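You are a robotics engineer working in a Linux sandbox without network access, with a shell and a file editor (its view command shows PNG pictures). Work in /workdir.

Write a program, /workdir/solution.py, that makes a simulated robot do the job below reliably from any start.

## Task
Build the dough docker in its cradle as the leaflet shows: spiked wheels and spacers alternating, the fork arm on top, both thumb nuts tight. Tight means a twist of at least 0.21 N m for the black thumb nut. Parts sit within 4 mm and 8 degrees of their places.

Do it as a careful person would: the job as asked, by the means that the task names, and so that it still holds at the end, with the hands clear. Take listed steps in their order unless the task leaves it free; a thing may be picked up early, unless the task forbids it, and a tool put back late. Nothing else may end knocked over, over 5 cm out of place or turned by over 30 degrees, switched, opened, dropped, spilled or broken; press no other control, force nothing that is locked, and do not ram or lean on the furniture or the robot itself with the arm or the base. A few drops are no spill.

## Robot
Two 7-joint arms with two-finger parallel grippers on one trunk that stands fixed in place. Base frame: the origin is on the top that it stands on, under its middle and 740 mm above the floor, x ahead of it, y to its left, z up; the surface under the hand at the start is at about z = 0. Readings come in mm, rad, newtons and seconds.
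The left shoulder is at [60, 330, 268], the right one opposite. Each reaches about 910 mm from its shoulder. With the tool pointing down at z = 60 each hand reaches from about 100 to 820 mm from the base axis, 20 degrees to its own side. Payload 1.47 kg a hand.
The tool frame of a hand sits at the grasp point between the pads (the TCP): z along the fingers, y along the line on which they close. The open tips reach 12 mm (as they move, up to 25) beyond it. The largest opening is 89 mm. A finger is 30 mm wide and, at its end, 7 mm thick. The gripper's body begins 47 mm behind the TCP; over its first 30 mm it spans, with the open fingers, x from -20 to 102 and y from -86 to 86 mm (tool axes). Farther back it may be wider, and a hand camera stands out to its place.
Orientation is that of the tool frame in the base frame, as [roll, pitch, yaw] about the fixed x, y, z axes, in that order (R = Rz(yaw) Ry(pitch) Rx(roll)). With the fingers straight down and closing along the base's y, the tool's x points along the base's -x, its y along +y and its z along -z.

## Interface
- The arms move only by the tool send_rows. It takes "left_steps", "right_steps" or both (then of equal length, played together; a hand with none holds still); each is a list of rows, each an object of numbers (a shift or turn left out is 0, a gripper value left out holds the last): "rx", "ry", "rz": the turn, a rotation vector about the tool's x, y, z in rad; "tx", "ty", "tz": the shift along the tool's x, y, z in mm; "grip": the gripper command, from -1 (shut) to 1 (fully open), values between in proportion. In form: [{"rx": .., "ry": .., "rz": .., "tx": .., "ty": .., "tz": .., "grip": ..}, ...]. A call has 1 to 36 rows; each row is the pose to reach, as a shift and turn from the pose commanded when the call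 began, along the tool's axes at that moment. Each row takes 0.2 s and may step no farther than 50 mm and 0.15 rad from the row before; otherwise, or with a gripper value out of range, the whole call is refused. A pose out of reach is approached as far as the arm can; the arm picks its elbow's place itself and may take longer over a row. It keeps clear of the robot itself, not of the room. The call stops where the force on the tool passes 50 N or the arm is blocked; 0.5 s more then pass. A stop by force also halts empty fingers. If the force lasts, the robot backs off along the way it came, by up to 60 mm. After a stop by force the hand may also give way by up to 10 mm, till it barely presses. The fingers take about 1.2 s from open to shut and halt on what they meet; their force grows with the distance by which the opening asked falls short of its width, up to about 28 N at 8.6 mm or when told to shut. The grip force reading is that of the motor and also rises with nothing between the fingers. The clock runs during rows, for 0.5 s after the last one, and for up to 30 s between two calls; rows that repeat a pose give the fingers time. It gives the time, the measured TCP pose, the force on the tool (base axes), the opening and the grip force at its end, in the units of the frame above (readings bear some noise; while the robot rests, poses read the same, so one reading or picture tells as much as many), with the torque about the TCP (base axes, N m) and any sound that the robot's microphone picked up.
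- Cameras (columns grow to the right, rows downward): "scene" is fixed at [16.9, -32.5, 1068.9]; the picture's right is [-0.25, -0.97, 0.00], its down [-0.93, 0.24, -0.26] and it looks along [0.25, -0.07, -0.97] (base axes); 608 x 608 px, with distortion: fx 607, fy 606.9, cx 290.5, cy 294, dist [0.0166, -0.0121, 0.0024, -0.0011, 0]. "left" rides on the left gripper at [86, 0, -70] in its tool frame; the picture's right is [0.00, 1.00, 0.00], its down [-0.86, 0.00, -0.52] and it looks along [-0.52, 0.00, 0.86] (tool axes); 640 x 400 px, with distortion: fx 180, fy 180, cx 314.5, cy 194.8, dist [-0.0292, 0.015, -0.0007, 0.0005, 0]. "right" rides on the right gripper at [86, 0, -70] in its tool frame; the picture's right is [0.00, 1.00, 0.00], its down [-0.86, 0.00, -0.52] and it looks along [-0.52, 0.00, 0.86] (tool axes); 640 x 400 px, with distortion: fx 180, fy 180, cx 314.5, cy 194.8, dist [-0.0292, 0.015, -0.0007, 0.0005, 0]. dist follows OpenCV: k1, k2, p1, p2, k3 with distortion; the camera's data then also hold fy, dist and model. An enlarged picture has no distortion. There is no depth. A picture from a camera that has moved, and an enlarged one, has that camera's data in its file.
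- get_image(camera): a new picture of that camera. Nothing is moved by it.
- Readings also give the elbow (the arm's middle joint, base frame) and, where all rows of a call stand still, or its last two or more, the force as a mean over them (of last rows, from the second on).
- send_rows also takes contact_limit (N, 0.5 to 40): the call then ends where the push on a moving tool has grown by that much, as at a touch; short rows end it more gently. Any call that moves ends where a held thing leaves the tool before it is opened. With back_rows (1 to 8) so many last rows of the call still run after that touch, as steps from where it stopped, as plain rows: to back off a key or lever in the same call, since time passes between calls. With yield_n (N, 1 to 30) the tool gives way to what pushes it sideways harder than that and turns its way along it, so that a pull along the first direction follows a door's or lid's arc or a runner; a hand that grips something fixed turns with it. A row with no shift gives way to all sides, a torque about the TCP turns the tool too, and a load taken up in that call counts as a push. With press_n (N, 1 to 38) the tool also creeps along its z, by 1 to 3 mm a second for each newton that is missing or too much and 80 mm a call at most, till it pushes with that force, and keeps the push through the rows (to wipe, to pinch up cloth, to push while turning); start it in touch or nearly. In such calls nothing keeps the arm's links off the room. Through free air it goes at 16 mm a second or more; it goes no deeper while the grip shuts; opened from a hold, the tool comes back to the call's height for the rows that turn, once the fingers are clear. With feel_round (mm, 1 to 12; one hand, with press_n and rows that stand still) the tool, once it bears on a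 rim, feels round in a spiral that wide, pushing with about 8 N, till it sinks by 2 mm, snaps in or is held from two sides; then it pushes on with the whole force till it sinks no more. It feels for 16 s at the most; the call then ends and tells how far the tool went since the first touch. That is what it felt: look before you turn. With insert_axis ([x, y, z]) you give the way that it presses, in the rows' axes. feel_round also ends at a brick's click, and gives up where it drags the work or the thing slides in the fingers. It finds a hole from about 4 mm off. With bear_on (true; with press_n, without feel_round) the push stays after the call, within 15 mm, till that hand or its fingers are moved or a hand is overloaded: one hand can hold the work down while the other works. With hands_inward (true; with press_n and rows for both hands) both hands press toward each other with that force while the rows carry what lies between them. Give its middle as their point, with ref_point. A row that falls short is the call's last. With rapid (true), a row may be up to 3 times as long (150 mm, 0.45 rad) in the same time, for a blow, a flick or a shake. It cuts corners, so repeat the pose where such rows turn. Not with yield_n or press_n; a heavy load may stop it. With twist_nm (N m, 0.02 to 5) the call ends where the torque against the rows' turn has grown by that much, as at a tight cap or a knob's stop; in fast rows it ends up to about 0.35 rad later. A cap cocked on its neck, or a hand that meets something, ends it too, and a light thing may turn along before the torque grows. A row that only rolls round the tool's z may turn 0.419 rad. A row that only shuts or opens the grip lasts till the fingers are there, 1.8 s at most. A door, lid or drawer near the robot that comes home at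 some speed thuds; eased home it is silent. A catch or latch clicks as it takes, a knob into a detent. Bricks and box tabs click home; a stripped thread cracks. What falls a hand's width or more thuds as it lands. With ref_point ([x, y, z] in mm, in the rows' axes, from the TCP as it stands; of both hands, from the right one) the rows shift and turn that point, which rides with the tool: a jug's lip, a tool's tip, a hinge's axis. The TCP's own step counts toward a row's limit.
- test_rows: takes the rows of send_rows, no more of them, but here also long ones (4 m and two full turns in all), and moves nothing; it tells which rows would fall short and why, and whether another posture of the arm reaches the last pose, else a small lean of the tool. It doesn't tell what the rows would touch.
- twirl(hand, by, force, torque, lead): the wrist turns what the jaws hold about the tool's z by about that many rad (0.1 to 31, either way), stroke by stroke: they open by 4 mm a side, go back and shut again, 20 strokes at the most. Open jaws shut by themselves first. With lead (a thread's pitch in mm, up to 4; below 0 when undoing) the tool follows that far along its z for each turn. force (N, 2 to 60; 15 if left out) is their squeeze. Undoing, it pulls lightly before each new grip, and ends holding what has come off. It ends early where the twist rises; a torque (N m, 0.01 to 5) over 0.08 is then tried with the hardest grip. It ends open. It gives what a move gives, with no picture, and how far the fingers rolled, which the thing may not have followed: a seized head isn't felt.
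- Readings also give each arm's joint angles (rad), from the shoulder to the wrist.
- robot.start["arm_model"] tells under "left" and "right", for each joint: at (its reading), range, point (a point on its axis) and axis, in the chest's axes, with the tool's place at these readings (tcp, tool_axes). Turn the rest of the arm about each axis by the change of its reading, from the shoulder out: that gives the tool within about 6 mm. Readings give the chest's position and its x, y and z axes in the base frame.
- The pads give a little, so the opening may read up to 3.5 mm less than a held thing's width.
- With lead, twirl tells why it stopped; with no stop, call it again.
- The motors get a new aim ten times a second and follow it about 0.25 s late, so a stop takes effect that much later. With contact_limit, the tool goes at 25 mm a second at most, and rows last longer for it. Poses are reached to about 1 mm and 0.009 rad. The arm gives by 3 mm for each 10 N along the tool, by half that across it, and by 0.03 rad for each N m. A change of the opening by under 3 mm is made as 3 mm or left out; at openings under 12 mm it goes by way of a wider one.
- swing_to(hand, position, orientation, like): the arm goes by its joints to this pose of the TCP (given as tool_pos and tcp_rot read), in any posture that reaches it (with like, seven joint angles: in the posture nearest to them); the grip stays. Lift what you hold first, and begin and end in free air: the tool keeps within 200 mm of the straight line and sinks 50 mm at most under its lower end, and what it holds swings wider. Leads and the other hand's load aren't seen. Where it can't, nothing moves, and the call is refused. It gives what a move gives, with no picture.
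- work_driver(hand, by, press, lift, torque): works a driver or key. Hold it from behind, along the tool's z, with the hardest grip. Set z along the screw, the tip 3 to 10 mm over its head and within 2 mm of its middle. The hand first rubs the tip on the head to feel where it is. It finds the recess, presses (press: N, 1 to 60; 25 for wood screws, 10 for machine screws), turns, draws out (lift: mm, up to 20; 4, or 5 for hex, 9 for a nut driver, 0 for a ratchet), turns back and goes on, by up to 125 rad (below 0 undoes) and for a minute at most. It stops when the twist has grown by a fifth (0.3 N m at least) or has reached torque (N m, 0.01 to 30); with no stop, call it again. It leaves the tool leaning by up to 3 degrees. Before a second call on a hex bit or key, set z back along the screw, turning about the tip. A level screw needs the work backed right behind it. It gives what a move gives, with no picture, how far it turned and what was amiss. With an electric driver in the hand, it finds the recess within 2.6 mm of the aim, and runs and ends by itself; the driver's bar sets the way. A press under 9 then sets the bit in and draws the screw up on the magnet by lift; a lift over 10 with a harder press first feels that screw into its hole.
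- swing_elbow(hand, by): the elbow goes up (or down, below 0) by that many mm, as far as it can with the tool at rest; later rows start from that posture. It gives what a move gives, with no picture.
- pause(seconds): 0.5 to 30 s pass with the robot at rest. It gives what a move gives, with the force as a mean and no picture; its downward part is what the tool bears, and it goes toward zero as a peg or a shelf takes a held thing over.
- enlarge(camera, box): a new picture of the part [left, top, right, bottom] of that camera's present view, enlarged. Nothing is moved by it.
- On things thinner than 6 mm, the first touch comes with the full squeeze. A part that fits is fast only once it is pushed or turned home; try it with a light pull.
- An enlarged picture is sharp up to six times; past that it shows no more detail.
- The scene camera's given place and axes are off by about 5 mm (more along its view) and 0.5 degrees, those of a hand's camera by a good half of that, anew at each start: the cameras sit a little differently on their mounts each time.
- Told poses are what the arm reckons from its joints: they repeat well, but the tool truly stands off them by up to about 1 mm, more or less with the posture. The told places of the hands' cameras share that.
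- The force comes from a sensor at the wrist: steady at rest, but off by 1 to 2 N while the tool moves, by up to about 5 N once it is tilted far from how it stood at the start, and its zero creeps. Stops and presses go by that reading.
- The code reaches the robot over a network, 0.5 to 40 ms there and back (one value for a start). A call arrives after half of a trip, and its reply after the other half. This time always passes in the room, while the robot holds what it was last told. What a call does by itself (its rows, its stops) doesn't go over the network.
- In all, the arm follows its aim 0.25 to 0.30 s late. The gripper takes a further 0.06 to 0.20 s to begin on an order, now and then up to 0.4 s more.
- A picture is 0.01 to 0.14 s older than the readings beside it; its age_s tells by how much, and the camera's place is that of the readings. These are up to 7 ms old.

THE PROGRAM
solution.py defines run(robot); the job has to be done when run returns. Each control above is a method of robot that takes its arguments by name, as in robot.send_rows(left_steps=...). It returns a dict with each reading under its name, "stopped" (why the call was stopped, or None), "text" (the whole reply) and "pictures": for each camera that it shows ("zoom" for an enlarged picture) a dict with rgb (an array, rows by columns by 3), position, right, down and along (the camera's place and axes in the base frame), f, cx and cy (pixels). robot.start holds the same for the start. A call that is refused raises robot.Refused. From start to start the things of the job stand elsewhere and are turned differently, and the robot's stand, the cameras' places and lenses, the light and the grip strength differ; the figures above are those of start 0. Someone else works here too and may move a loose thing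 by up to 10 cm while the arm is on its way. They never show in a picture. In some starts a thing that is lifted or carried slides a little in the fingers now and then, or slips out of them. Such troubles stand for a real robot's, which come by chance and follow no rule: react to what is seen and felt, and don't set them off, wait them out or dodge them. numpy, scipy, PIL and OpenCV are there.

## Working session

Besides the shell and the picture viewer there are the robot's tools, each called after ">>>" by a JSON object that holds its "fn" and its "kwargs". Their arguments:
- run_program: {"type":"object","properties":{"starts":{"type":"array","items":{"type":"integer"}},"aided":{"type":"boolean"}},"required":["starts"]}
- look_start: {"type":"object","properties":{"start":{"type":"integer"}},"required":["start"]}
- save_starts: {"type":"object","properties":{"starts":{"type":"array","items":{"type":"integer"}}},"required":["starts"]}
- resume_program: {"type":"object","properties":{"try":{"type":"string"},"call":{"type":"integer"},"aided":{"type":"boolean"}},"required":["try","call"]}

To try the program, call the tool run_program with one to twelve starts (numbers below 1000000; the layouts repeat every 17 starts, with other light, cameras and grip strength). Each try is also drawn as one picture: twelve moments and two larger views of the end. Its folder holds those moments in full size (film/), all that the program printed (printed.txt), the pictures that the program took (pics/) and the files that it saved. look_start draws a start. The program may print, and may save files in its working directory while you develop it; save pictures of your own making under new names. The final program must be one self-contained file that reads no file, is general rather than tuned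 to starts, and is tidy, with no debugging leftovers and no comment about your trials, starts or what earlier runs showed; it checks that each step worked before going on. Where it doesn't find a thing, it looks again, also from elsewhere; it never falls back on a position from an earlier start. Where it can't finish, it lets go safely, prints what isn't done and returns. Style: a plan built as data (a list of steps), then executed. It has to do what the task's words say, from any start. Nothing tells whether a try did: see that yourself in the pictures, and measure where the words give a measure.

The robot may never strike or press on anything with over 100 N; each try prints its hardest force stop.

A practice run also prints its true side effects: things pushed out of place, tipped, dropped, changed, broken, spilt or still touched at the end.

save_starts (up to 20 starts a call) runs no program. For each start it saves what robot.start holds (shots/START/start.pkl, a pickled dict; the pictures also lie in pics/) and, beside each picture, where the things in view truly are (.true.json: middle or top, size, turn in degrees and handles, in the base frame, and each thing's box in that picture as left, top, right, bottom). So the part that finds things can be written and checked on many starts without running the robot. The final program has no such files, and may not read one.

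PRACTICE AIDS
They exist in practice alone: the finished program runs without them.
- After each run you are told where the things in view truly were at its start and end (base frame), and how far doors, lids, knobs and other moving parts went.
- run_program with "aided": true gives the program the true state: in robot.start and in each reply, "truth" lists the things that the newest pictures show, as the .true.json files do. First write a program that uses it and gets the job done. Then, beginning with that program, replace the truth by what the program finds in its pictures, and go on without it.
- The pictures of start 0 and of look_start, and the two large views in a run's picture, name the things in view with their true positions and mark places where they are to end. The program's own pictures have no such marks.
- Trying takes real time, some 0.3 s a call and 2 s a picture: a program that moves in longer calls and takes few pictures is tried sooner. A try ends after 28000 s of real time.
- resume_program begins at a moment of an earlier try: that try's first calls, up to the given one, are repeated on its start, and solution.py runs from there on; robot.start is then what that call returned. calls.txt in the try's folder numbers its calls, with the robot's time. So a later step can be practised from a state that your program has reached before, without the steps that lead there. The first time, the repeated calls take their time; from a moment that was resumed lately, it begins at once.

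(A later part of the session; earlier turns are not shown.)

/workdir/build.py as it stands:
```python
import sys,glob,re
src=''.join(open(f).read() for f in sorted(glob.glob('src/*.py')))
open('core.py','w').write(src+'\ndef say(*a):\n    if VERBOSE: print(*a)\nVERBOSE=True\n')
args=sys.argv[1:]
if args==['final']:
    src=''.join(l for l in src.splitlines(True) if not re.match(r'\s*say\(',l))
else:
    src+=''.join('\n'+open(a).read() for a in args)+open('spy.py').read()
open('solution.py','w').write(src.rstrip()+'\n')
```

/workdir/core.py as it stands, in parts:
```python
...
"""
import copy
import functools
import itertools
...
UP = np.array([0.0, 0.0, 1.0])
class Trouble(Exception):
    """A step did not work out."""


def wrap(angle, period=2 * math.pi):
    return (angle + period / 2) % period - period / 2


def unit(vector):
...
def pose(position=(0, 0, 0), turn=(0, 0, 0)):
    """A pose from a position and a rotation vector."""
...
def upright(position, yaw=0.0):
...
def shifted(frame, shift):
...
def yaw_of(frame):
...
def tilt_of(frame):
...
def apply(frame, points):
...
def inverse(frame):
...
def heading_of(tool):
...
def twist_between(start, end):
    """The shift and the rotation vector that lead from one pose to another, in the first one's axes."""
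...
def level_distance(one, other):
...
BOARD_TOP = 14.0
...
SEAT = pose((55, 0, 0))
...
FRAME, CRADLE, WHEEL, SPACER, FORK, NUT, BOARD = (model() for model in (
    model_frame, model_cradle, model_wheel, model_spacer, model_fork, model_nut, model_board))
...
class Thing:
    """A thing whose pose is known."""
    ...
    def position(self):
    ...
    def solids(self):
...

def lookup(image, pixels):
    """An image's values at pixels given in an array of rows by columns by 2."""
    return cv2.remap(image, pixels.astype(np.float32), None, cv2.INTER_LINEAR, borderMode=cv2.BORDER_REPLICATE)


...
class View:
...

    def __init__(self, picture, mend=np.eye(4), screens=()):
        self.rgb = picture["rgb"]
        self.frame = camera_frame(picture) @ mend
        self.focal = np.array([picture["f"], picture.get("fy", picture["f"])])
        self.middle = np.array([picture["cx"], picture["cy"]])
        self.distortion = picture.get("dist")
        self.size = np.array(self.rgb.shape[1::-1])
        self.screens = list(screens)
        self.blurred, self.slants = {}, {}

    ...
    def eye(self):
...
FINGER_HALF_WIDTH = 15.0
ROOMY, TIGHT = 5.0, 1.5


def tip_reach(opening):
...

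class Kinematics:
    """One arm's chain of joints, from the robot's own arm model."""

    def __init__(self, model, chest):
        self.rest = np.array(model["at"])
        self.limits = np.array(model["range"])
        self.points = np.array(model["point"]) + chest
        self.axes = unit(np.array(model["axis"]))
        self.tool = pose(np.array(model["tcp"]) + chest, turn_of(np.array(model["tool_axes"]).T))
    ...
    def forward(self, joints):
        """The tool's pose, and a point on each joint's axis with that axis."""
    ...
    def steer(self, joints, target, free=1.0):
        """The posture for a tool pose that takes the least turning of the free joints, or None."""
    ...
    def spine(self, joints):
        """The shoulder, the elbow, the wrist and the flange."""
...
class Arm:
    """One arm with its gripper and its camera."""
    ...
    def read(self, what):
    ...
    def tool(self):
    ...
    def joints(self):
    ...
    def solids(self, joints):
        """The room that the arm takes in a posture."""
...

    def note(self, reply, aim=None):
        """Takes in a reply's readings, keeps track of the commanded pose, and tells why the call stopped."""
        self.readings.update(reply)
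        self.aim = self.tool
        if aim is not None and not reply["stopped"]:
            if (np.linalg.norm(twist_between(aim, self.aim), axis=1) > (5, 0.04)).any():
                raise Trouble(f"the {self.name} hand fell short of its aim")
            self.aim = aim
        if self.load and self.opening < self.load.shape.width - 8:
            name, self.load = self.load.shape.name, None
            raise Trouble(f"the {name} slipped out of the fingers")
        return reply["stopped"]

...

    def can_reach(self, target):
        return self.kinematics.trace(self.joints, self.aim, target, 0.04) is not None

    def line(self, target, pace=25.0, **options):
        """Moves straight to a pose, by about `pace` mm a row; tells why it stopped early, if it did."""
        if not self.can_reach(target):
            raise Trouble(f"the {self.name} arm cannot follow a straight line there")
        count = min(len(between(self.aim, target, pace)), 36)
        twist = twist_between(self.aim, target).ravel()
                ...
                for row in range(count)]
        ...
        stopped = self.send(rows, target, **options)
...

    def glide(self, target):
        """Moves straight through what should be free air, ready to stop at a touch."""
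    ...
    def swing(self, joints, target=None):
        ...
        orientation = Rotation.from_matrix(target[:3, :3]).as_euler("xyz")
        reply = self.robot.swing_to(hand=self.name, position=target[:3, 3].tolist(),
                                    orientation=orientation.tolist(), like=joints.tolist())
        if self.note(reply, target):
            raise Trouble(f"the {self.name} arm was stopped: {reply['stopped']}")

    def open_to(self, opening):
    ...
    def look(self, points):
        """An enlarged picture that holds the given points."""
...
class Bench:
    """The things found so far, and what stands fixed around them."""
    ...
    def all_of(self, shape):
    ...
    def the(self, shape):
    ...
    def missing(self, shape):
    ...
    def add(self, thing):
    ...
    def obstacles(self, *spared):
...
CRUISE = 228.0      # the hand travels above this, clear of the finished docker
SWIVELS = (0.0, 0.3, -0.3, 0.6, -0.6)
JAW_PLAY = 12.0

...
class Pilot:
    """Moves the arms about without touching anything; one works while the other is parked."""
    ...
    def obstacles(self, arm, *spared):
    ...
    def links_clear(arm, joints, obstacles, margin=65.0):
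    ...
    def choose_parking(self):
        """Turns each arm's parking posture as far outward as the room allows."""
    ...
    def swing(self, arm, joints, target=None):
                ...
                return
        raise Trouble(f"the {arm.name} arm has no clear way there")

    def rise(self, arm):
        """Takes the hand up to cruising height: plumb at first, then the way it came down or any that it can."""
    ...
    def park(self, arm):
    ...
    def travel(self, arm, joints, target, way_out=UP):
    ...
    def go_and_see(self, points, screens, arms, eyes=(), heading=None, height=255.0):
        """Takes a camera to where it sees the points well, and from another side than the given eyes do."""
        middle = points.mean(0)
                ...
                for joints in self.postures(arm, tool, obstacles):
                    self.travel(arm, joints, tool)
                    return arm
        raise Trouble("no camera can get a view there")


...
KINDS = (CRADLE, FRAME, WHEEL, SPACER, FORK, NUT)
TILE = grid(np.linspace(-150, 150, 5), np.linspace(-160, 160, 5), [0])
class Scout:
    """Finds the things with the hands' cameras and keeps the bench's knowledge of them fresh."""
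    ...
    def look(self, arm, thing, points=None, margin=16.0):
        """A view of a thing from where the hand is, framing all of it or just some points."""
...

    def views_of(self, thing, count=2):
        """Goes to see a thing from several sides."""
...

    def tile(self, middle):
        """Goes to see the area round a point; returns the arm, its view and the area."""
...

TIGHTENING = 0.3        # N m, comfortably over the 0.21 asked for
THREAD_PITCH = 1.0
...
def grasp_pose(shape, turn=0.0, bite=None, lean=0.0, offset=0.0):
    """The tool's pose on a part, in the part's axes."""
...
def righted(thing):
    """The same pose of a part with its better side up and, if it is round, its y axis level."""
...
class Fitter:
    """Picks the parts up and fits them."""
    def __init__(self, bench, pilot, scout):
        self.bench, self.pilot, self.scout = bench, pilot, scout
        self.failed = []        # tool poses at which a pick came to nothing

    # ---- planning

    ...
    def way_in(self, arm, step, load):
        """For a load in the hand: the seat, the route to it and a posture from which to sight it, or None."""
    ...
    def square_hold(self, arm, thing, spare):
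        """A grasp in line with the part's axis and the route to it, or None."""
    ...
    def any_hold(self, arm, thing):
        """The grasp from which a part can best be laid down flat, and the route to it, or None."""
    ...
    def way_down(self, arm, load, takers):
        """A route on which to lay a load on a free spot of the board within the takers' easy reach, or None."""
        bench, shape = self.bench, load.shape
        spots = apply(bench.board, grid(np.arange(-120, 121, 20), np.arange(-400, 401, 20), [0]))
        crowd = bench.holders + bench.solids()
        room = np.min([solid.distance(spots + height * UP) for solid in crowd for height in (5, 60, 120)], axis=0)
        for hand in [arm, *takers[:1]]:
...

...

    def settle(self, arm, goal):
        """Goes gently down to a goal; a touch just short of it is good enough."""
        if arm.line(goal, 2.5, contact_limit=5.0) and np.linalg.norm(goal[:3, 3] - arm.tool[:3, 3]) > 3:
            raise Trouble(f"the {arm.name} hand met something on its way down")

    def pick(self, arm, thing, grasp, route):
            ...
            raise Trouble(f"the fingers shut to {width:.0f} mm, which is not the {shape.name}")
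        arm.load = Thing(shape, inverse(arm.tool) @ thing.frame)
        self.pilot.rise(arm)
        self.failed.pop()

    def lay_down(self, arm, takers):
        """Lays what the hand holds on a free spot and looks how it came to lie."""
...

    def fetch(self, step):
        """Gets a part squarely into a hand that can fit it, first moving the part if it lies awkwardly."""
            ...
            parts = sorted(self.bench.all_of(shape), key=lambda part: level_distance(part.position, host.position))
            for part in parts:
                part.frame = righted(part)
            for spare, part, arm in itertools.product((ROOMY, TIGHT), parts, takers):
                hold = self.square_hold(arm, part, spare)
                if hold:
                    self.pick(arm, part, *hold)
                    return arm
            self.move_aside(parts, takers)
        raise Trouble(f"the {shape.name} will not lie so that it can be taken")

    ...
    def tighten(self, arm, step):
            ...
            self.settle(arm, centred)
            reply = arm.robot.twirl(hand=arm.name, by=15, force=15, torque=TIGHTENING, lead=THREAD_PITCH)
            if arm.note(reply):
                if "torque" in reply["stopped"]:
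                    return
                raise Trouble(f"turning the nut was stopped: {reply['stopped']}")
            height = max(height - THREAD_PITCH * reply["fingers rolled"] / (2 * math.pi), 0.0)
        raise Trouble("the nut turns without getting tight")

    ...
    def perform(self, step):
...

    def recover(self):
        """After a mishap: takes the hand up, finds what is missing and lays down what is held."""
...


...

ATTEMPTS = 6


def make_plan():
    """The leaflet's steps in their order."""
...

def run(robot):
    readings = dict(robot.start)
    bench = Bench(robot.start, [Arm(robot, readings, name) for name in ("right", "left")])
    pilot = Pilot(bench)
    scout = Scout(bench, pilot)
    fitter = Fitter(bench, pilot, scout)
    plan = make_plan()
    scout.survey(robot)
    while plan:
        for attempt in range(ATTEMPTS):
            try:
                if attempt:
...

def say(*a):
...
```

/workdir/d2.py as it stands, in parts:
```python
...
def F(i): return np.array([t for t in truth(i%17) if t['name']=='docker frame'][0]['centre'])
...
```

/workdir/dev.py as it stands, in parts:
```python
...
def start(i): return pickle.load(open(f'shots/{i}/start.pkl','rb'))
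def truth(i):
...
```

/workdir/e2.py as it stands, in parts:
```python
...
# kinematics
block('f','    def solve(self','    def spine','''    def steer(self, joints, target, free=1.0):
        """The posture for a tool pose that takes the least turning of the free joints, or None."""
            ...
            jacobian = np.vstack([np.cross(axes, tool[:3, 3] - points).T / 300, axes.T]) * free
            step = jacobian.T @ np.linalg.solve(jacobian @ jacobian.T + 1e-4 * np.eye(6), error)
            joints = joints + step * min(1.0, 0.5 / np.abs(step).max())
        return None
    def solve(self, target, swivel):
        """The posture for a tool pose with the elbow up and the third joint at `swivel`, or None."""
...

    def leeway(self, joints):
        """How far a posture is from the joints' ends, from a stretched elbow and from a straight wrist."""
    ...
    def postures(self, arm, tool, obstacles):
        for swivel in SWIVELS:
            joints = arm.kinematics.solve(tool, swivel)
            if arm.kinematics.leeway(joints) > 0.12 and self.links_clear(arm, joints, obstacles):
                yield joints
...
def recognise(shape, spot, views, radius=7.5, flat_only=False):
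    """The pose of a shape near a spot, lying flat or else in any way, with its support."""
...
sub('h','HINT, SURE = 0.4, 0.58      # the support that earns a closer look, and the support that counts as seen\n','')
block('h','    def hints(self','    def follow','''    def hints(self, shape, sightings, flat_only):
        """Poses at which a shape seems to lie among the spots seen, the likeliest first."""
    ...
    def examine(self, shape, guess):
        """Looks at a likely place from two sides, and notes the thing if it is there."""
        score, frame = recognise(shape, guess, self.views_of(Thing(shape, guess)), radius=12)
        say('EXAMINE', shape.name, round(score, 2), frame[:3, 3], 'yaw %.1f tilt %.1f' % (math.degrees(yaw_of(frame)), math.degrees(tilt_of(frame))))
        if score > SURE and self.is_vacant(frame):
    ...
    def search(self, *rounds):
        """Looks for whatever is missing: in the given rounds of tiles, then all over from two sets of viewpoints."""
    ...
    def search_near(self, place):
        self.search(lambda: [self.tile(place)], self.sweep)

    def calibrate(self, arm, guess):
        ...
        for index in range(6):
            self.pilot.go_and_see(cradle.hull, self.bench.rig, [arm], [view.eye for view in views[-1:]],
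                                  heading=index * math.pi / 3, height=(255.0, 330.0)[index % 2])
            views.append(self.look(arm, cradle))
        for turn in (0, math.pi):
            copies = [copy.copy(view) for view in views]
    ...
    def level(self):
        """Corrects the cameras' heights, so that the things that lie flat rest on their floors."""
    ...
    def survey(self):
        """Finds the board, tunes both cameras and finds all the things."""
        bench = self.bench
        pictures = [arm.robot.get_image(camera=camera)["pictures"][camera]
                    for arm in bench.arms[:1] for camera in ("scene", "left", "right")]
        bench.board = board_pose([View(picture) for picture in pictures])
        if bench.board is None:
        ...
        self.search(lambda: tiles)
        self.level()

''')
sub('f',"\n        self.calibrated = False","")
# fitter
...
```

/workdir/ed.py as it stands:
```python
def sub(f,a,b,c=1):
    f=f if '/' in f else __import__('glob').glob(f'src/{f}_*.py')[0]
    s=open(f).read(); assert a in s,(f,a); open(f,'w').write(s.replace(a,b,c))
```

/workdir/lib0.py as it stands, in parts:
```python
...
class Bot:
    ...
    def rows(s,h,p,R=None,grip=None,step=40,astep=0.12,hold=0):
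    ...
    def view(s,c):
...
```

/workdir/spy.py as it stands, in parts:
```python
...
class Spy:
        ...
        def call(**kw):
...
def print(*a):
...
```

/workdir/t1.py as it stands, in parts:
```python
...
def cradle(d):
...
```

View /workdir/v/a.png

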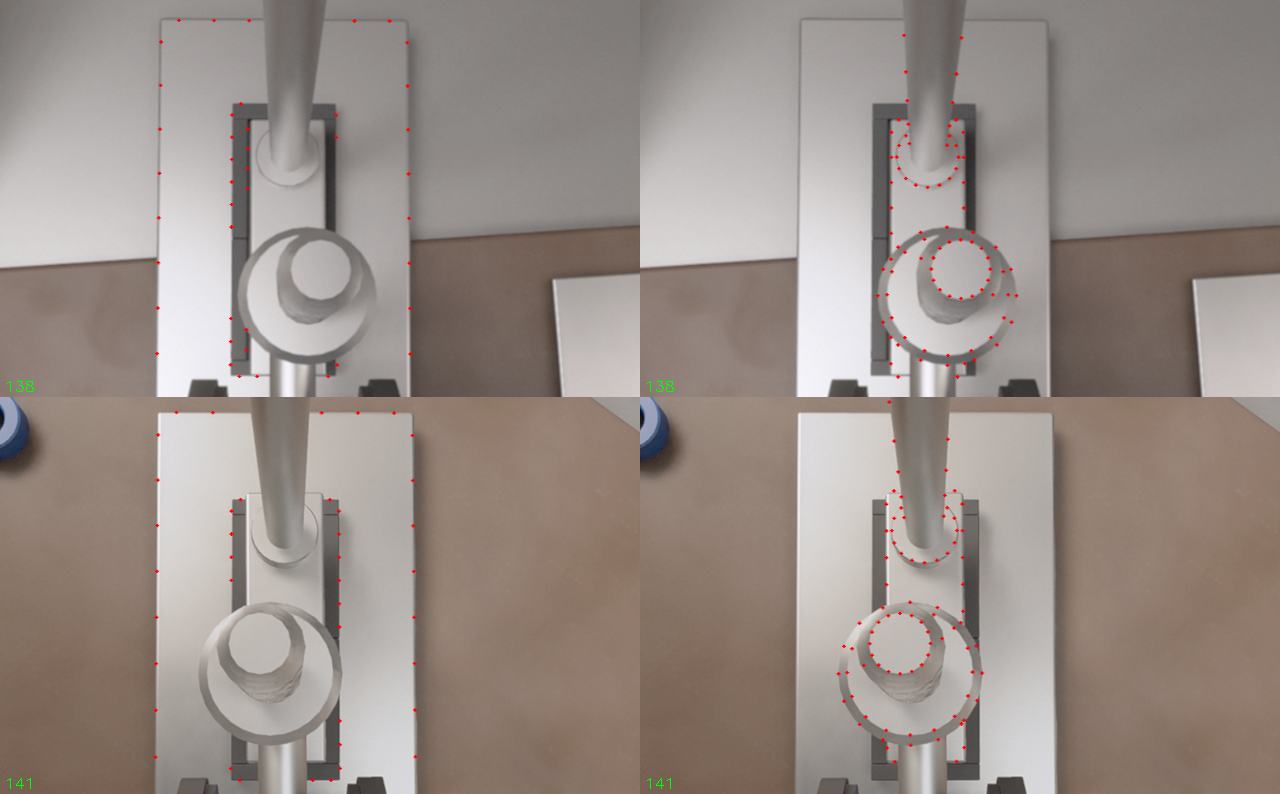

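```bash
cd /workdir && cat >> ed.py <<'E'
def block(f,a,b,new):
    import glob
    f=glob.glob(f'src/{f}_*.py')[0]; s=open(f).read(); i=s.index(a); j=s.index(b,i) if b else len(s); open(f,'w').write(s[:i]+new+s[j:])
E
cat > e3.py <<'E'
from ed import *
sub('a','import copy\n','import contextlib\nimport copy\n')
sub('a','''    """A step did not work out."""
''','''    """A step did not work out."""


class NoWay(Trouble):
    """An arm cannot get there, and has not tried to."""
''')
block('f','    def note(self','    def can_reach','''    def call(self, control, aim=None, **arguments):
        """Works a control that moves the arm, takes in the readings, and tells why it stopped, if it did."""
        try:
            reply = getattr(self.robot, control)(**arguments)
        except self.robot.Refused as refusal:
            raise NoWay(f"the {self.name} arm refused: {refusal}") from refusal
        self.readings.update(reply)
        self.aim = self.tool
        if self.load and self.opening < self.load.shape.width - 8:
            name, self.load = self.load.shape.name, None
            raise Trouble(f"the {name} slipped out of the fingers")
        if aim is not None and not reply["stopped"]:
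            if (np.linalg.norm(twist_between(aim, self.aim), axis=1) > (5, 0.04)).any():
                raise Trouble(f"the {self.name} hand fell short of its aim")
            self.aim = aim
        return reply["stopped"]

    def send(self, rows, aim, **options):
        return self.call("send_rows", aim, **{f"{self.name}_steps": rows}, **options)

''')
sub('f','raise Trouble(f"the {self.name} arm cannot follow','raise NoWay(f"the {self.name} arm cannot follow')
sub('f','''        reply = self.robot.swing_to(hand=self.name, position=target[:3, 3].tolist(),
                                    orientation=orientation.tolist(), like=joints.tolist())
        if self.note(reply, target):
            raise Trouble(f"the {self.name} arm was stopped: {reply['stopped']}")
''','''        stopped = self.call("swing_to", target, hand=self.name, position=target[:3, 3].tolist(),
                            orientation=orientation.tolist(), like=joints.tolist())
        if stopped:
            raise Trouble(f"the {self.name} arm was stopped: {stopped}")
''')
sub('g','raise Trouble(f"the {arm.name} arm has no clear way there")','raise NoWay(f"the {arm.name} arm has no clear way there")')
sub('g','''        """Takes a camera to where it sees the points well, and from another side than the given eyes do."""''','''        """Takes a camera to where it sees the points well, from another side than the given eyes do.
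        Returns its arm, or None if there is no such place."""''')
sub('g','''                    self.travel(arm, joints, tool)
                    return arm
        raise Trouble("no camera can get a view there")
''','''                    with contextlib.suppress(NoWay):
                        self.travel(arm, joints, tool)
                        return arm
        return None
''')
block('h','    def __init__','    def look','''    def __init__(self, robot, bench, pilot):
        self.robot, self.bench, self.pilot = robot, bench, pilot
        self.surveyed = False

''')
block('h','    def views_of','    def hints','''    def views_of(self, thing):
        """Goes to see a thing from two sides, as far as that can be done."""
        views, arms = [], self.bench.arms
        for _ in range(2):
            arm = self.pilot.go_and_see(thing.hull, self.bench.solids(thing), arms, [view.eye for view in views])
            if arm:
                views.append(self.look(arm, thing))
                arms = [arm]
        return views

    def tiles(self, middles):
        """Goes to see the area round each point; returns the arm, its view and the area for each."""
        tiles = []
        for middle in middles:
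            area = apply(upright((*middle[:2], BOARD_TOP), yaw_of(self.bench.board)), TILE)
            arm = self.pilot.go_and_see(area, self.bench.solids(), self.bench.arms, height=290.0)
            if arm:
                tiles.append((arm, arm.look(area), area))
        return tiles

    def sweep(self, rows=(-110, 90), columns=(-375, -125, 125, 375)):
        """Tiles over the whole board and the top around it."""
        middles = [(x, y, 0) for index, y in enumerate(columns) for x in rows[::(-1) ** index]]
        return self.tiles(apply(self.bench.board, middles))

''')
sub('h','''        score, frame = recognise(shape, guess, self.views_of(Thing(shape, guess)), radius=12)
''','''        views = self.views_of(Thing(shape, guess))
        score, frame = recognise(shape, guess, views, radius=12) if views else (0.0, guess)
''')
sub('h','self.search(lambda: [self.tile(place)], self.sweep)','self.search(lambda: self.tiles([place]), self.sweep)')
sub('h','''            self.pilot.go_and_see(cradle.hull, self.bench.rig, [arm], [view.eye for view in views[-1:]],
                                  heading=index * math.pi / 3, height=(255.0, 330.0)[index % 2])
            views.append(self.look(arm, cradle))
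''','''            if self.pilot.go_and_see(cradle.hull, self.bench.rig, [arm], [view.eye for view in views[-1:]],
                                     heading=index * math.pi / 3, height=(255.0, 330.0)[index % 2]):
                views.append(self.look(arm, cradle))
''')
sub('h','''        pictures = [arm.robot.get_image(camera=camera)["pictures"][camera]
                    for arm in bench.arms[:1] for camera in ("scene", "left", "right")]
''','''        bench.things, bench.holders = [], []
        for arm in bench.arms:
            arm.mend = np.eye(4)
        pictures = [self.robot.get_image(camera=camera)["pictures"][camera] for camera in ("scene", "left", "right")]
''')
sub('h','''        self.level()

''','''        self.level()
        self.surveyed = True

''')
# fitter
sub('i','''        self.failed = []        # tool poses at which a pick came to nothing
''','''        self.failed = []        # tool poses at which a pick came to nothing
        self.taken_from = None  # where the part in the hand lay
''')
sub('i','''        bench, shape = self.bench, load.shape
        spots =''','''        bench, shape = self.bench, load.shape
        if shape is FRAME:      # it stays upright only on its own stand
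            return self.pilot.route(arm, self.taken_from @ inverse(load.frame), load, TIGHT)
        spots =''')
sub('i','''    def settle(self, arm, goal):
        """Goes gently down to a goal; a touch just short of it is good enough."""
        if arm.line(goal, 2.5, contact_limit=5.0) and np.linalg.norm(goal[:3, 3] - arm.tool[:3, 3]) > 3:''','''    def settle(self, arm, goal, short=3.0):
        """Goes gently down to a goal; a touch a little short of it is good enough."""
        if arm.line(goal, 2.5, contact_limit=5.0) and np.linalg.norm(goal[:3, 3] - arm.tool[:3, 3]) > short:''')
sub('i','''        arm.load = Thing(shape, inverse(arm.tool) @ thing.frame)
''','''        arm.load, self.taken_from = Thing(shape, inverse(arm.tool) @ thing.frame), thing.frame
''')
block('i','    def lay_down','    def fetch','''    def lay_down(self, arm, takers=()):
        """Lays what the hand holds on a free spot; returns how it should now lie."""
        load = arm.load
        route = self.way_down(arm, load, takers)
        if route is None:
            raise Trouble(f"there is no free spot for the {load.shape.name}")
        say('LAY', (route.goal @ load.frame)[:3, 3], 'tilt %.0f' % math.degrees(tilt_of(route.goal @ load.frame)))
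        self.pilot.travel(arm, route.joints, route.top, route.way_out)
        arm.glide(shifted(route.goal, route.rise * UP))
        self.settle(arm, route.goal, short=15.0)
        arm.open_to(load.shape.width + JAW_PLAY)
        return arm.tool @ load.frame

    def restage(self, arm, takers=()):
        """Lays what the hand holds down and looks how it came to lie."""
        shape = arm.load.shape
        guess = self.lay_down(arm, takers)
        self.scout.examine(shape, guess)
        self.scout.search_near(guess[:3, 3])

''')
sub('i','''        for part in parts:
            for arm in sorted(self.bench.arms, key=lambda arm: level_distance(arm.kinematics.shoulder, part.position)):
                hold = self.square_hold(arm, part, TIGHT) or self.any_hold(arm, part)
                if hold:
                    self.pick(arm, part, *hold)
                    self.lay_down(arm, takers)
                    return
''','''        for part in parts:
            for arm in sorted(self.bench.arms, key=lambda arm: level_distance(arm.kinematics.shoulder, part.position)):
                hold = part.shape is not FRAME and (self.square_hold(arm, part, TIGHT) or self.any_hold(arm, part))
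                if hold:
                    self.pick(arm, part, *hold)
                    self.restage(arm, takers)
                    return
        self.failed.clear()
''')
sub('i','''            reply = arm.robot.twirl(hand=arm.name, by=15, force=15, torque=TIGHTENING, lead=THREAD_PITCH)
            if arm.note(reply):
                if "torque" in reply["stopped"]:
                    return
                raise Trouble(f"turning the nut was stopped: {reply['stopped']}")
            height = max(height - THREAD_PITCH * reply["fingers rolled"] / (2 * math.pi), 0.0)
''','''            stopped = arm.call("twirl", hand=arm.name, by=15, force=15, torque=TIGHTENING, lead=THREAD_PITCH)
            if stopped and "torque" in stopped:
                return
            if stopped:
                raise Trouble(f"turning the nut was stopped: {stopped}")
            height = max(height - THREAD_PITCH * arm.readings["fingers rolled"] / (2 * math.pi), 0.0)
''')
block('i','    def recover',None,'''    def take_stock(self):
        """Takes the hand up and finds what is missing; if nothing is, what the hand holds is laid down to be
        taken afresh."""
        arm = min(self.bench.arms, key=lambda arm: arm.parked)
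        self.pilot.rise(arm)
        if not self.scout.surveyed:
            self.scout.survey()
        elif any(self.bench.missing(shape) > 0 for shape in KINDS):
            self.scout.search_near(arm.tool[:3, 3])
        elif arm.load and arm.load.shape is not FRAME:
            self.restage(arm)

    def accomplish(self, step):
        """Tries a step until it is done or the attempts are used up; tells whether it is done."""
        for attempt in range(ATTEMPTS):
            try:
                if attempt or not self.scout.surveyed:
                    self.take_stock()
                self.perform(step)
                return True
            except Trouble as trouble:
                print(f"Trouble with the {step.words}: {trouble}.")
        return False

    def withdraw(self):
        """Leaves the hands empty and clear of the work."""
        for arm in sorted(self.bench.arms, key=lambda arm: arm.parked) if self.scout.surveyed else ():
            try:
                if arm.load:
                    self.lay_down(arm)
                self.pilot.park(arm)
            except Trouble as trouble:
                print(f"Trouble in withdrawing: {trouble}.")


''')
sub('i','TIGHTENING = 0.3 ','ATTEMPTS = 8\nTIGHTENING = 0.3 ')
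sub('j','ATTEMPTS = 6\n\n\n','')
block('j','def run(robot)',None,'''def run(robot):
    readings = dict(robot.start)
    bench = Bench(robot.start, [Arm(robot, readings, name) for name in ("right", "left")])
    pilot = Pilot(bench)
    fitter = Fitter(bench, pilot, Scout(robot, bench, pilot))
    plan = make_plan()
    while plan and fitter.accomplish(plan[0]):
        plan.pop(0)
    fitter.withdraw()
    print("Not done: " + "; ".join(step.words for step in plan) + "." if plan else "The dough docker is built.")
''')
E
python3 e3.py && python3 build.py && cat > t12.py <<'E'
# offline planning check with true poses
from d2 import *
import sys,time
class R:
    Refused=KeyError
    def __init__(s,st): s.start=st
names={'docker cradle':CRADLE,'docker frame':FRAME,'spiked wheel':WHEEL,'spacer':SPACER,'fork arm':FORK}
def world(i):
    st=start(i); r=R(st); rd=dict(st)
    bench=Bench(st,[Arm(r,rd,n) for n in ('right','left')]); pilot=Pilot(bench); f=Fitter(bench,pilot,None)
    bench.board=upright(F(i)*(1,1,0)+(-115,293,14)); pilot.choose_parking()
    for t in truth(i):
        sh=names.get(t['name']) or (NUT if 'nut' in t['name'] else None)
        if sh is None: continue
        P=upright(t['centre'],math.radians(t.get('yaw') or 0))
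        if sh is CRADLE: P=P@pose((-34.8,0,-32.5))
        if sh is FRAME: P=P@pose((0,0,-77.3))
        if t.get('tilt',0)>5: P=P@pose(turn=(math.radians(t['tilt']),0,0))
        bench.add(Thing(sh,P))
    return bench,pilot,f
if __name__=='__main__':
  for i in map(int,sys.argv[1:]) if sys.argv[1:] else range(17):
    t0=time.time(); bench,pilot,f=world(i); plan=make_plan(); out=[]
    print(i,'park',[round(a.parking[0],1) for a in bench.arms],'cradle',bench.the(CRADLE).position.round(),round(math.degrees(yaw_of(bench.the(CRADLE).frame))),{s.name:bench.missing(s) for s in KINDS if bench.missing(s)})
    for step in plan:
        sh=step.shape
        ways={a.name[0]:f.way_in(a,step,Thing(sh,inverse(grasp_pose(sh)))) for a in bench.arms}
        takers=[a for a in bench.arms if ways[a.name[0]]]
        parts=bench.all_of(sh); s=''.join(a.name[0] for a in takers) or 'NONE'
        got=None
        for spare,part,arm in itertools.product((ROOMY,TIGHT),parts,takers):
            part.frame=righted(part)
            if f.square_hold(arm,part,spare): got=part; s+=':'+arm.name[0].upper()+('' if spare==ROOMY else 't'); break
        if not got and parts:
            got=parts[0]; s+=':'+('/'.join(a.name[0]+('S' if f.square_hold(a,got,TIGHT) else 'A') for a in bench.arms if f.square_hold(a,got,TIGHT) or f.any_hold(a,got)) or 'NOHOLD')
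        if got: bench.things.remove(got)
        if sh is FRAME:
            c=bench.the(CRADLE); bench.things.remove(c); bench.things.append(Thing(FRAME,c.frame@SEAT)); bench.built.append(Thing(CRADLE,inverse(SEAT)))
            w=ways['r']
            if w: s+='(%.2f,%s)'%(bench.arms[0].kinematics.leeway(w[1].joints),'U' if w[1].way_out[2]>.99 else 'T')
        else: bench.built.append(Thing(sh,step.seat))
        out.append(sh.name[:2]+' '+s)
    print('   ',' | '.join(out),'%.0fs'%(time.time()-t0),flush=True)
E
(python3 t12.py 0 1 2 3 4 5 6 7 8 > o1.txt & python3 t12.py 9 10 11 12 13 14 15 16 > o2.txt; wait); cat o1.txt o2.txt
```

```text
0 park [np.float64(-0.7), np.float64(-0.7)] cradle [ 301. -226.   24.] 37 {'thumb nut': 2}
    fr rl:R(0.15,T) | sp rl:R | sp rl:R | sp rl:R | sp rl:R | sp rl:R | sp rl:R | sp rl:R | sp rl:R | sp rl:R | sp rl:R | sp rl:R | sp rl:NOHOLD | sp rl:R | fo rl:R | th rl | th rl 16s
1 park [np.float64(-0.7), np.float64(-0.7)] cradle [ 517. -243.   22.] 176 {'thumb nut': 2}
    fr rl:R(0.50,U) | sp r:R | sp r:R | sp r:R | sp r:R | sp r:R | sp r:R | sp r:R | sp r:R | sp r:R | sp r:R | sp r:R | sp r:NOHOLD | sp r:R | fo r:R | th r | th r 37s
2 park [np.float64(-0.7), np.float64(-0.7)] cradle [352. -70.  24.] -113 {'thumb nut': 2}
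    fr rl:R(0.37,U) | sp rl:R | sp rl:R | sp rl:R | sp rl:R | sp rl:L | sp rl:R | sp rl:R | sp rl:R | sp rl:R | sp rl:R | sp rl:L | sp rl:rA/lA | sp rl:R | fo rl:R | th rl | th rl 52s
3 park [np.float64(-0.7), np.float64(-0.7)] cradle [ 317. -232.   24.] 45 {'thumb nut': 2}
    fr rl:R(0.14,U) | sp rl:R | sp rl:R | sp rl:R | sp rl:R | sp rl:R | sp rl:R | sp rl:R | sp rl:R | sp rl:R | sp rl:R | sp rl:R | sp rl:R | sp rl:R | fo rl:R | th rl | th rl 6s
4 park [np.float64(-0.7), np.float64(-0.7)] cradle [ 320. -125.   24.] -54 {'thumb nut': 2}
    fr r:R(0.83,U) | sp rl:R | sp rl:R | sp rl:R | sp rl:R | sp rl:R | sp rl:R | sp rl:R | sp rl:R | sp rl:R | sp rl:R | sp rl:R | sp rl:rA | sp rl:R | fo rl:R | th rl | th rl 39s
5 park [np.float64(-0.7), np.float64(-0.7)] cradle [ 334. -207.   24.] 101 {'thumb nut': 2}
    fr rl:R(0.64,U) | sp rl:R | sp rl:R | sp rl:R | sp rl:R | sp rl:R | sp rl:R | sp rl:R | sp rl:R | sp rl:R | sp rl:R | sp rl:R | sp rl:rA | sp rl:R | fo rl:R | th rl | th rl 35s
6 park [np.float64(-0.7), np.float64(-0.5)] cradle [ 344. -321.   24.] 77 {'thumb nut': 2}
    fr rl:R(0.61,U) | sp r:R | sp r:R | sp r:R | sp r:R | sp r:R | sp r:R | sp r:R | sp r:R | sp r:R | sp r:rA | sp r:R | sp r:rA | sp r:R | fo r:R | th r | th r 83s
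7 park [np.float64(-0.7), np.float64(-0.7)] cradle [ 386. -231.   24.] 19 {'thumb nut': 2}
    fr NONE:rS | sp rl:R | sp rl:R | sp rl:R | sp rl:R | sp rl:R | sp rl:R | sp rl:R | sp rl:R | sp rl:R | sp rl:R | sp rl:R | sp rl:R | sp rl:R | fo rl:R | th rl | th rl 7s
8 park [np.float64(-0.7), np.float64(-0.7)] cradle [ 305. -150.   24.] -90 {'thumb nut': 2}
    fr r:R(0.45,U) | sp rl:R | sp rl:R | sp rl:R | sp rl:R | sp rl:R | sp rl:R | sp rl:R | sp rl:R | sp rl:R | sp rl:R | sp rl:R | sp rl:NOHOLD | sp rl:R | fo rl:R | th rl | th rl 28s
9 park [np.float64(-0.7), np.float64(-0.7)] cradle [251. -10.  24.] 2 {'thumb nut': 2}
    fr rl:R(0.52,U) | sp rl:R | sp rl:R | sp rl:R | sp rl:R | sp rl:L | sp rl:R | sp rl:R | sp rl:R | sp rl:R | sp rl:NOHOLD | sp rl:R | sp rl:lA | sp rl:R | fo rl:R | th rl | th rl 67s
10 park [np.float64(-0.7), np.float64(-0.7)] cradle [ 375. -150.   24.] 133 {'thumb nut': 2}
    fr rl:R(0.82,U) | sp rl:R | sp rl:R | sp rl:R | sp rl:R | sp rl:L | sp rl:R | sp rl:R | sp rl:R | sp rl:R | sp rl:R | sp rl:R | sp rl:rA/lA | sp rl:R | fo rl:R | th rl | th rl 13s
11 park [np.float64(-0.7), np.float64(-0.7)] cradle [296. -89.  24.] 9 {'thumb nut': 2}
    fr rl:R(0.37,U) | sp rl:R | sp rl:R | sp rl:R | sp rl:R | sp rl:L | sp rl:R | sp rl:R | sp rl:R | sp rl:R | sp rl:lA | sp rl:R | sp rl:rA | sp rl:R | fo rl:R | th rl | th rl 62s
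12 park [np.float64(-0.7), np.float64(-0.7)] cradle [ 359. -187.   24.] 177 {'thumb nut': 2}
    fr l:rS | sp rl:R | sp rl:R | sp rl:R | sp rl:R | sp rl:R | sp rl:R | sp rl:R | sp rl:R | sp rl:R | sp rl:NOHOLD | sp rl:R | sp rl:rA | sp rl:R | fo rl:R | th rl | th rl 69s
13 park [np.float64(-0.7), np.float64(-0.7)] cradle [ 323. -215.   24.] 140 {'thumb nut': 2}
    fr rl:R(0.59,U) | sp rl:R | sp rl:R | sp rl:R | sp rl:R | sp rl:R | sp rl:R | sp rl:R | sp rl:R | sp rl:R | sp rl:rA | sp rl:R | sp rl:rA | sp rl:R | fo rl:R | th rl | th rl 72s
14 park [np.float64(-0.7), np.float64(-0.7)] cradle [ 372. -120.   24.] 116 {'thumb nut': 2}
    fr rl:R(0.77,U) | sp rl:R | sp rl:R | sp rl:R | sp rl:R | sp rl:L | sp rl:R | sp rl:R | sp rl:R | sp rl:R | sp rl:Lt | sp rl:R | sp rl:lA | sp rl:R | fo rl:R | th rl | th rl 38s
15 park [np.float64(-0.7), np.float64(-0.7)] cradle [ 392. -185.   24.] 23 {'thumb nut': 2}
    fr l:rS/lA | sp rl:R | sp rl:R | sp rl:R | sp rl:R | sp rl:L | sp rl:R | sp rl:R | sp rl:R | sp rl:R | sp rl:R | sp rl:R | sp rl:R | sp rl:R | fo rl:R | th rl | th rl 7s
16 park [np.float64(-0.7), np.float64(-0.5)] cradle [ 350. -258.   24.] -4 {'thumb nut': 2}
    fr r:R(0.15,U) | sp rl:R | sp rl:R | sp rl:R | sp rl:R | sp rl:R | sp rl:R | sp rl:R | sp rl:R | sp rl:R | sp rl:R | sp rl:R | sp rl:R | sp rl:R | fo rl:R | th rl | th rl 5s
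```

```bash
cd /workdir && cat > e4.py <<'E'
from ed import *
block('f','    def solve(self','    def leeway','''    def postures(self, target):
        """Postures for a tool pose: with the elbow up, then with it swung ever farther to either side."""
        reach = target[:3, 3] - 247 * target[:3, 2] - self.shoulder
        if np.linalg.norm(reach) > 730:
            return
        plain = np.array([math.atan2(reach[1], reach[0]) * np.sign(self.axes[0, 2]), 0, 0, 2.0, 0, 1.2, 0])
        tool, _, axes = self.forward(plain)
        plain[6] = yaw_of(inverse(tool) @ target) * np.sign(axes[6] @ tool[:3, 2])
        plain = self.steer(plain, target, free=np.arange(7) != 2)
        if plain is None:
            return
        yield wrap_wrist(plain)
        wrist = self.forward(plain)[1][5] - self.shoulder
        axis = unit(np.array([math.hypot(*wrist[:2]), 0, wrist[2]]))
        for swivel in SWIVELS:
            upper_arm = Rotation.from_rotvec(swivel * axis) * Rotation.from_rotvec((0, plain[1], 0))
            angles = upper_arm.as_euler("ZYZ")
            if abs(angles[2]) > math.pi / 2:
                angles = wrap(angles * (1, -1, 1) + (math.pi, 0, math.pi))
            joints = self.steer(np.r_[plain[0] + angles[0], angles[1:], plain[3:]], target, free=(0.2,) * 3 + (1,) * 4)
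            if joints is not None:
                yield wrap_wrist(joints)

''')
sub('f','class Kinematics:','''def wrap_wrist(joints):
    return np.r_[joints[:4], wrap(joints[4:])]


class Kinematics:''')
sub('f','ROOMY, TIGHT = 5.0, 1.5\n','ROOMY, TIGHT = 5.0, 1.5\nSWIVELS = (0.25, -0.25, 0.5, -0.5, 0.8, -0.8)\n')
sub('g','SWIVELS = (0.0, 0.3, -0.3, 0.6, -0.6)\n','')
sub('g','''        for swivel in SWIVELS:
            joints = arm.kinematics.solve(tool, swivel)
''','''        for joints in arm.kinematics.postures(tool):
''')
sub('f','''            step = jacobian.T @ np.linalg.solve(jacobian @ jacobian.T + 1e-4 * np.eye(6), error)
''','''            step = free * (jacobian.T @ np.linalg.solve(jacobian @ jacobian.T + 1e-5 * np.eye(6), error))
''')
E
python3 e4.py && python3 build.py && cat > t13.py <<'E'
from t12 import *
for i in (7,12,15,0):
    bench,pilot,f=world(i); arm=bench.arms[0]; K=arm.kinematics; c=bench.the(CRADLE)
    goal=c.frame@SEAT@grasp_pose(FRAME); print(i,goal[:3,3],math.degrees(heading_of(goal)))
    for T in (goal,shifted(goal,150*UP)):
        for j in K.postures(T): print('  ',j,round(K.leeway(j),2),K.spine(j)[1].round(),K.spine(j)[2].round(),pilot.links_clear(arm,j,pilot.obstacles(arm)))
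        print()
    w=f.way_in(arm,make_plan()[0],Thing(FRAME,inverse(grasp_pose(FRAME)))); print(w and (w[1].joints,w[1].way_out,w[3]))
for i in range(17):
    print(i,[(np.array(t['centre']),round(level_distance(t['centre'],(60,-330))),t.get('tilt')) for t in truth(i) if t['name']=='spacer' and level_distance(t['centre'],(60,-330))<240], sum(t['name']=='spacer' for t in truth(i)))
E
python3 t13.py
```

```text
7 [ 451.78 -208.71  111.38] 19.0
   [ 0.31  0.42  0.    1.83 -0.01  1.47  3.12] -0.07 [ 219. -279.  515.] [ 519. -184.  359.] True
   [-0.17  0.48  0.54  1.83 -0.2   1.49 -3.  ] 0.06 [ 236. -332.  508.] [ 524. -196.  359.] True
   [ 0.78  0.48 -0.54  1.83  0.18  1.49  2.96] 0.1 [ 203. -227.  508.] [ 516. -172.  359.] True
   [-0.46  0.62  0.92  1.82 -0.38  1.55 -2.84] 0.22 [ 254. -380.  488.] [ 530. -206.  358.] True
   [ 1.08  0.62 -0.92  1.82  0.36  1.54  2.8 ] 0.26 [ 189. -177.  488.] [ 515. -160.  357.] True
   [-0.64  0.84  1.2   1.79 -0.58  1.66 -2.67] 0.38 [ 274. -428.  450.] [ 537. -216.  355.] True
   [ 1.25  0.84 -1.2   1.8   0.56  1.64  2.63] 0.43 [ 178. -126.  450.] [ 515. -147.  354.] True

   [ 0.31  0.28  0.    1.59 -0.01  1.86  3.12] -0.06 [ 185. -290.  535.] [ 519. -184.  509.] True
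   [-0.27  0.35  0.7   1.58 -0.16  1.87 -3.01] 0.04 [ 202. -334.  530.] [ 523. -194.  509.] True
   [ 0.89  0.35 -0.7   1.58  0.13  1.87  2.97] 0.09 [ 173. -245.  530.] [ 516. -172.  509.] True
   [-0.55  0.5   1.1   1.57 -0.3   1.91 -2.86] 0.19 [ 222. -375.  514.] [ 529. -204.  508.] True
   [ 1.17  0.5  -1.1   1.57  0.27  1.9   2.81] 0.24 [ 166. -200.  514.] [ 515. -161.  507.] True
   [-0.67  0.71  1.38  1.55 -0.46  1.99 -2.69] 0.36 [ 247. -413.  484.] [ 536. -215.  505.] True
   [ 1.29  0.71 -1.38  1.56  0.43  1.98  2.64] 0.41 [ 165. -154.  484.] [ 515. -148.  504.] True

(array([-0.67,  0.71,  1.38,  1.56, -0.46,  1.98, -2.69]), array([0., 0., 1.]), array([-0.25,  0.88,  1.19,  1.12, -0.54,  2.12, -2.66]))
12 [ 289.38 -183.19  111.38] 177.0
   [ 0.73 -0.82  0.    3.18 -0.9   0.52  1.53] -0.03 [ -72. -448.  507.] [ 147. -252.  316.] False
   [ 1.   -0.83 -0.32  3.15 -1.16  0.69  1.69] 0.01 [ -24. -492.  503.] [ 158. -252.  323.] False
   [ 0.54 -0.87  0.35  3.23 -0.45  0.4   1.26] -0.07 [-113. -413.  495.] [ 131. -247.  305.] False
   [ 1.28 -0.92 -0.6   3.13 -1.33  0.92  1.78] 0.03 [  28. -537.  480.] [ 163. -251.  326.] False
   [ 0.46 -0.91  0.63  3.24 -0.    0.38  1.01] -0.08 [-138. -393.  481.] [ 117. -239.  296.] False
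   [ 1.54 -1.11 -0.85  3.12 -1.47  1.2   1.83] 0.04 [  91. -578.  429.] [ 166. -250.  328.] False
   [ 0.39 -0.95  0.88  3.23  0.42  0.4   0.78] -0.07 [-159. -375.  465.] [ 106. -227.  288.] False

   [ 0.92 -1.14  0.    2.9  -0.54  1.09  1.16] 0.26 [ -87. -524.  439.] [ 125. -244.  451.] True
   [ 1.16 -1.15 -0.17  2.87 -0.72  1.22  1.32] 0.29 [ -29. -559.  436.] [ 135. -249.  457.] True
   [ 0.69 -1.16  0.18  2.91 -0.31  1.01  0.97] 0.25 [-136. -482.  432.] [ 115. -237.  444.] True
   [ 1.41 -1.19 -0.31  2.85 -0.87  1.38  1.46] 0.31 [  36. -583.  423.] [ 143. -251.  463.] True
   [ 0.48 -1.22  0.36  2.92 -0.05  0.97  0.76] 0.24 [-177. -433.  415.] [ 106. -226.  438.] True
   [ 1.71 -1.3  -0.45  2.82 -1.01  1.62  1.61] 0.34 [ 121. -593.  393.] [ 153. -252.  469.] True
   [ 0.25 -1.33  0.55  2.92  0.26  1.    0.51] 0.24 [-211. -371.  383.] [  97. -210.  431.] True

None
15 [ 455.91 -157.45  111.38] 23.0
   [ 0.41  0.49  0.    1.73  0.    1.51 -3.14] -0.08 [ 228. -257.  503.] [ 522. -130.  359.] True
   [ 0.01  0.54  0.48  1.72 -0.18  1.53 -2.98] 0.08 [ 249. -305.  496.] [ 528. -141.  359.] True
   [ 0.81  0.54 -0.48  1.72  0.19  1.53  2.99] 0.06 [ 208. -209.  496.] [ 518. -119.  359.] True
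   [-0.27  0.66  0.85  1.71 -0.37  1.58 -2.83] 0.23 [ 270. -348.  478.] [ 534. -150.  357.] True
   [ 1.09  0.66 -0.85  1.71  0.38  1.58  2.84] 0.22 [ 191. -164.  478.] [ 516. -107.  358.] True
   [-0.45  0.86  1.14  1.69 -0.57  1.68 -2.66] 0.39 [ 294. -391.  442.] [ 542. -159.  355.] True
   [ 1.27  0.86 -1.14  1.69  0.58  1.69  2.67] 0.38 [ 175. -118.  442.] [515. -95. 355.] True

   [ 0.41  0.36  0.    1.47  0.    1.89 -3.13] -0.08 [ 200. -269.  523.] [ 522. -130.  509.] True
   [-0.04  0.41  0.58  1.47 -0.14  1.9  -2.99] 0.07 [ 219. -308.  518.] [ 527. -140.  509.] True
   [ 0.86  0.41 -0.58  1.47  0.15  1.9   3.  ] 0.05 [ 185. -229.  518.] [ 518. -120.  509.] True
   [-0.32  0.54  0.98  1.46 -0.29  1.94 -2.84] 0.21 [ 241. -343.  504.] [ 533. -149.  508.] True
   [ 1.13  0.54 -0.98  1.46  0.3   1.94  2.86] 0.2 [ 174. -189.  504.] [ 516. -109.  508.] True
   [-0.46  0.74  1.29  1.44 -0.46  2.01 -2.68] 0.38 [ 268. -377.  476.] [ 541. -158.  505.] True
   [ 1.28  0.74 -1.29  1.44  0.46  2.02  2.69] 0.36 [ 168. -146.  476.] [515. -97. 505.] True

(array([-0.46,  0.74,  1.29,  1.45, -0.46,  2.  , -2.68]), array([0., 0., 1.]), array([-0.01,  0.94,  1.11,  0.91, -0.57,  2.18, -2.68]))
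0 [ 356.69 -184.13  111.38] 37.0
   [ 0.51  0.18  0.    2.18 -0.08  1.36  3.04] 0.01 [ 151. -279.  547.] [ 410. -135.  359.] True
   [-0.4   0.3   0.95  2.17 -0.27  1.4  -3.06] -0.0 [ 183. -335.  539.] [ 418. -146.  359.] True
   [ 1.42  0.3  -0.95  2.18  0.12  1.36  2.86] 0.2 [ 120. -223.  539.] [ 403. -122.  358.] True
   [-0.65  0.51  1.26  2.15 -0.45  1.47 -2.88] 0.17 [ 215. -386.  516.] [ 427. -155.  358.] True
   [ 1.68  0.51 -1.25  2.17  0.31  1.41  2.68] 0.38 [  93. -169.  516.] [ 399. -110.  355.] True
   [-0.74  0.74  1.41  2.13 -0.61  1.59 -2.72] 0.33 [ 245. -430.  478.] [ 437. -162.  356.] True
   [ 1.77  0.74 -1.4   2.15  0.49  1.5   2.5 ] 0.55 [  70. -120.  478.] [397. -97. 351.] True

   [ 0.51  0.    0.    1.94 -0.07  1.78  3.02] 0.04 [ 106. -304.  561.] [ 409. -133.  509.] True
   [ 2.15 -0.21 -1.54  1.93 -0.2   1.8  -3.1 ] -0.05 [ 136. -350.  555.] [ 416. -143.  510.] True
   [-1.11 -0.2   1.53  1.94  0.05  1.77  2.85] 0.2 [  82. -255.  555.] [ 403. -122.  508.] True
   [ 2.2  -0.41 -1.49  1.92 -0.32  1.85 -2.94] 0.11 [ 168. -391.  538.] [ 424. -152.  509.] True
   [-1.16 -0.41  1.48  1.93  0.18  1.8   2.69] 0.37 [  63. -206.  539.] [ 399. -111.  505.] True
   [ 2.26 -0.66 -1.42  1.9  -0.45  1.94 -2.75] 0.3 [ 211. -431.  504.] [ 435. -161.  506.] True
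   [-1.22 -0.67  1.42  1.92  0.32  1.86  2.49] 0.57 [  49. -148.  503.] [397. -96. 501.] True

(array([-1.16, -0.41,  1.49,  1.94,  0.18,  1.79,  2.69]), array([0., 0., 1.]), array([-1.53, -0.55,  1.86,  1.64,  0.32,  1.9 ,  2.74]))
0 [(array([ 272., -408.,   19.]), 226, 0), (array([ 213., -510.,   19.]), 236, 0), (array([ 138., -402.,   12.]), 106, 52), (array([ 115., -524.,    5.]), 202, 180)] 6
1 [(array([ 180., -331.,    5.]), 120, 0), (array([ 201., -474.,   19.]), 202, 0)] 6
2 [(array([ 222., -339.,   19.]), 162, 0), (array([ 247., -456.,   19.]), 225, 0), (array([ 276., -290.,   19.]), 220, 0)] 6
3 [(array([ 221., -454.,   19.]), 203, 0), (array([ 275., -435.,   19.]), 239, 0)] 6
4 [(array([ 284., -371.,   19.]), 228, 0), (array([ 196., -406.,   19.]), 156, 0), (array([ 156., -528.,   19.]), 220, 0)] 6
5 [(array([ 147., -434.,   19.]), 136, 0)] 6
6 [(array([ 164., -495.,   19.]), 195, 0), (array([ 192., -424.,   19.]), 162, 0)] 6
7 [(array([ 217., -478.,   19.]), 216, 0)] 6
8 [(array([ 157., -402.,   19.]), 121, 0)] 6
9 [(array([ 275., -348.,   19.]), 216, 0), (array([ 156., -285.,   19.]), 106, 0), (array([ 195., -336.,   19.]), 135, 0)] 6
10 [(array([ 257., -384.,   19.]), 204, 0), (array([ 182., -339.,   12.]), 122, 90)] 6
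11 [(array([ 170., -274.,   19.]), 123, 0), (array([ 188., -387.,   19.]), 140, 0), (array([ 230., -464.,   19.]), 216, 0)] 6
12 [(array([ 193., -481.,   19.]), 201, 0), (array([ 173., -379.,   19.]), 123, 0), (array([ 214., -427.,   19.]), 182, 0)] 6
13 [(array([ 150., -478.,   19.]), 173, 0), (array([ 193., -420.,   19.]), 161, 0)] 6
14 [(array([ 245., -451.,   19.]), 221, 0), (array([ 186., -319.,   19.]), 126, 0), (array([ 174., -261.,   19.]), 133, 0)] 6
15 [(array([ 230., -432.,   19.]), 198, 0)] 6
16 [(array([ 230., -452.,   19.]), 209, 0)] 6
```

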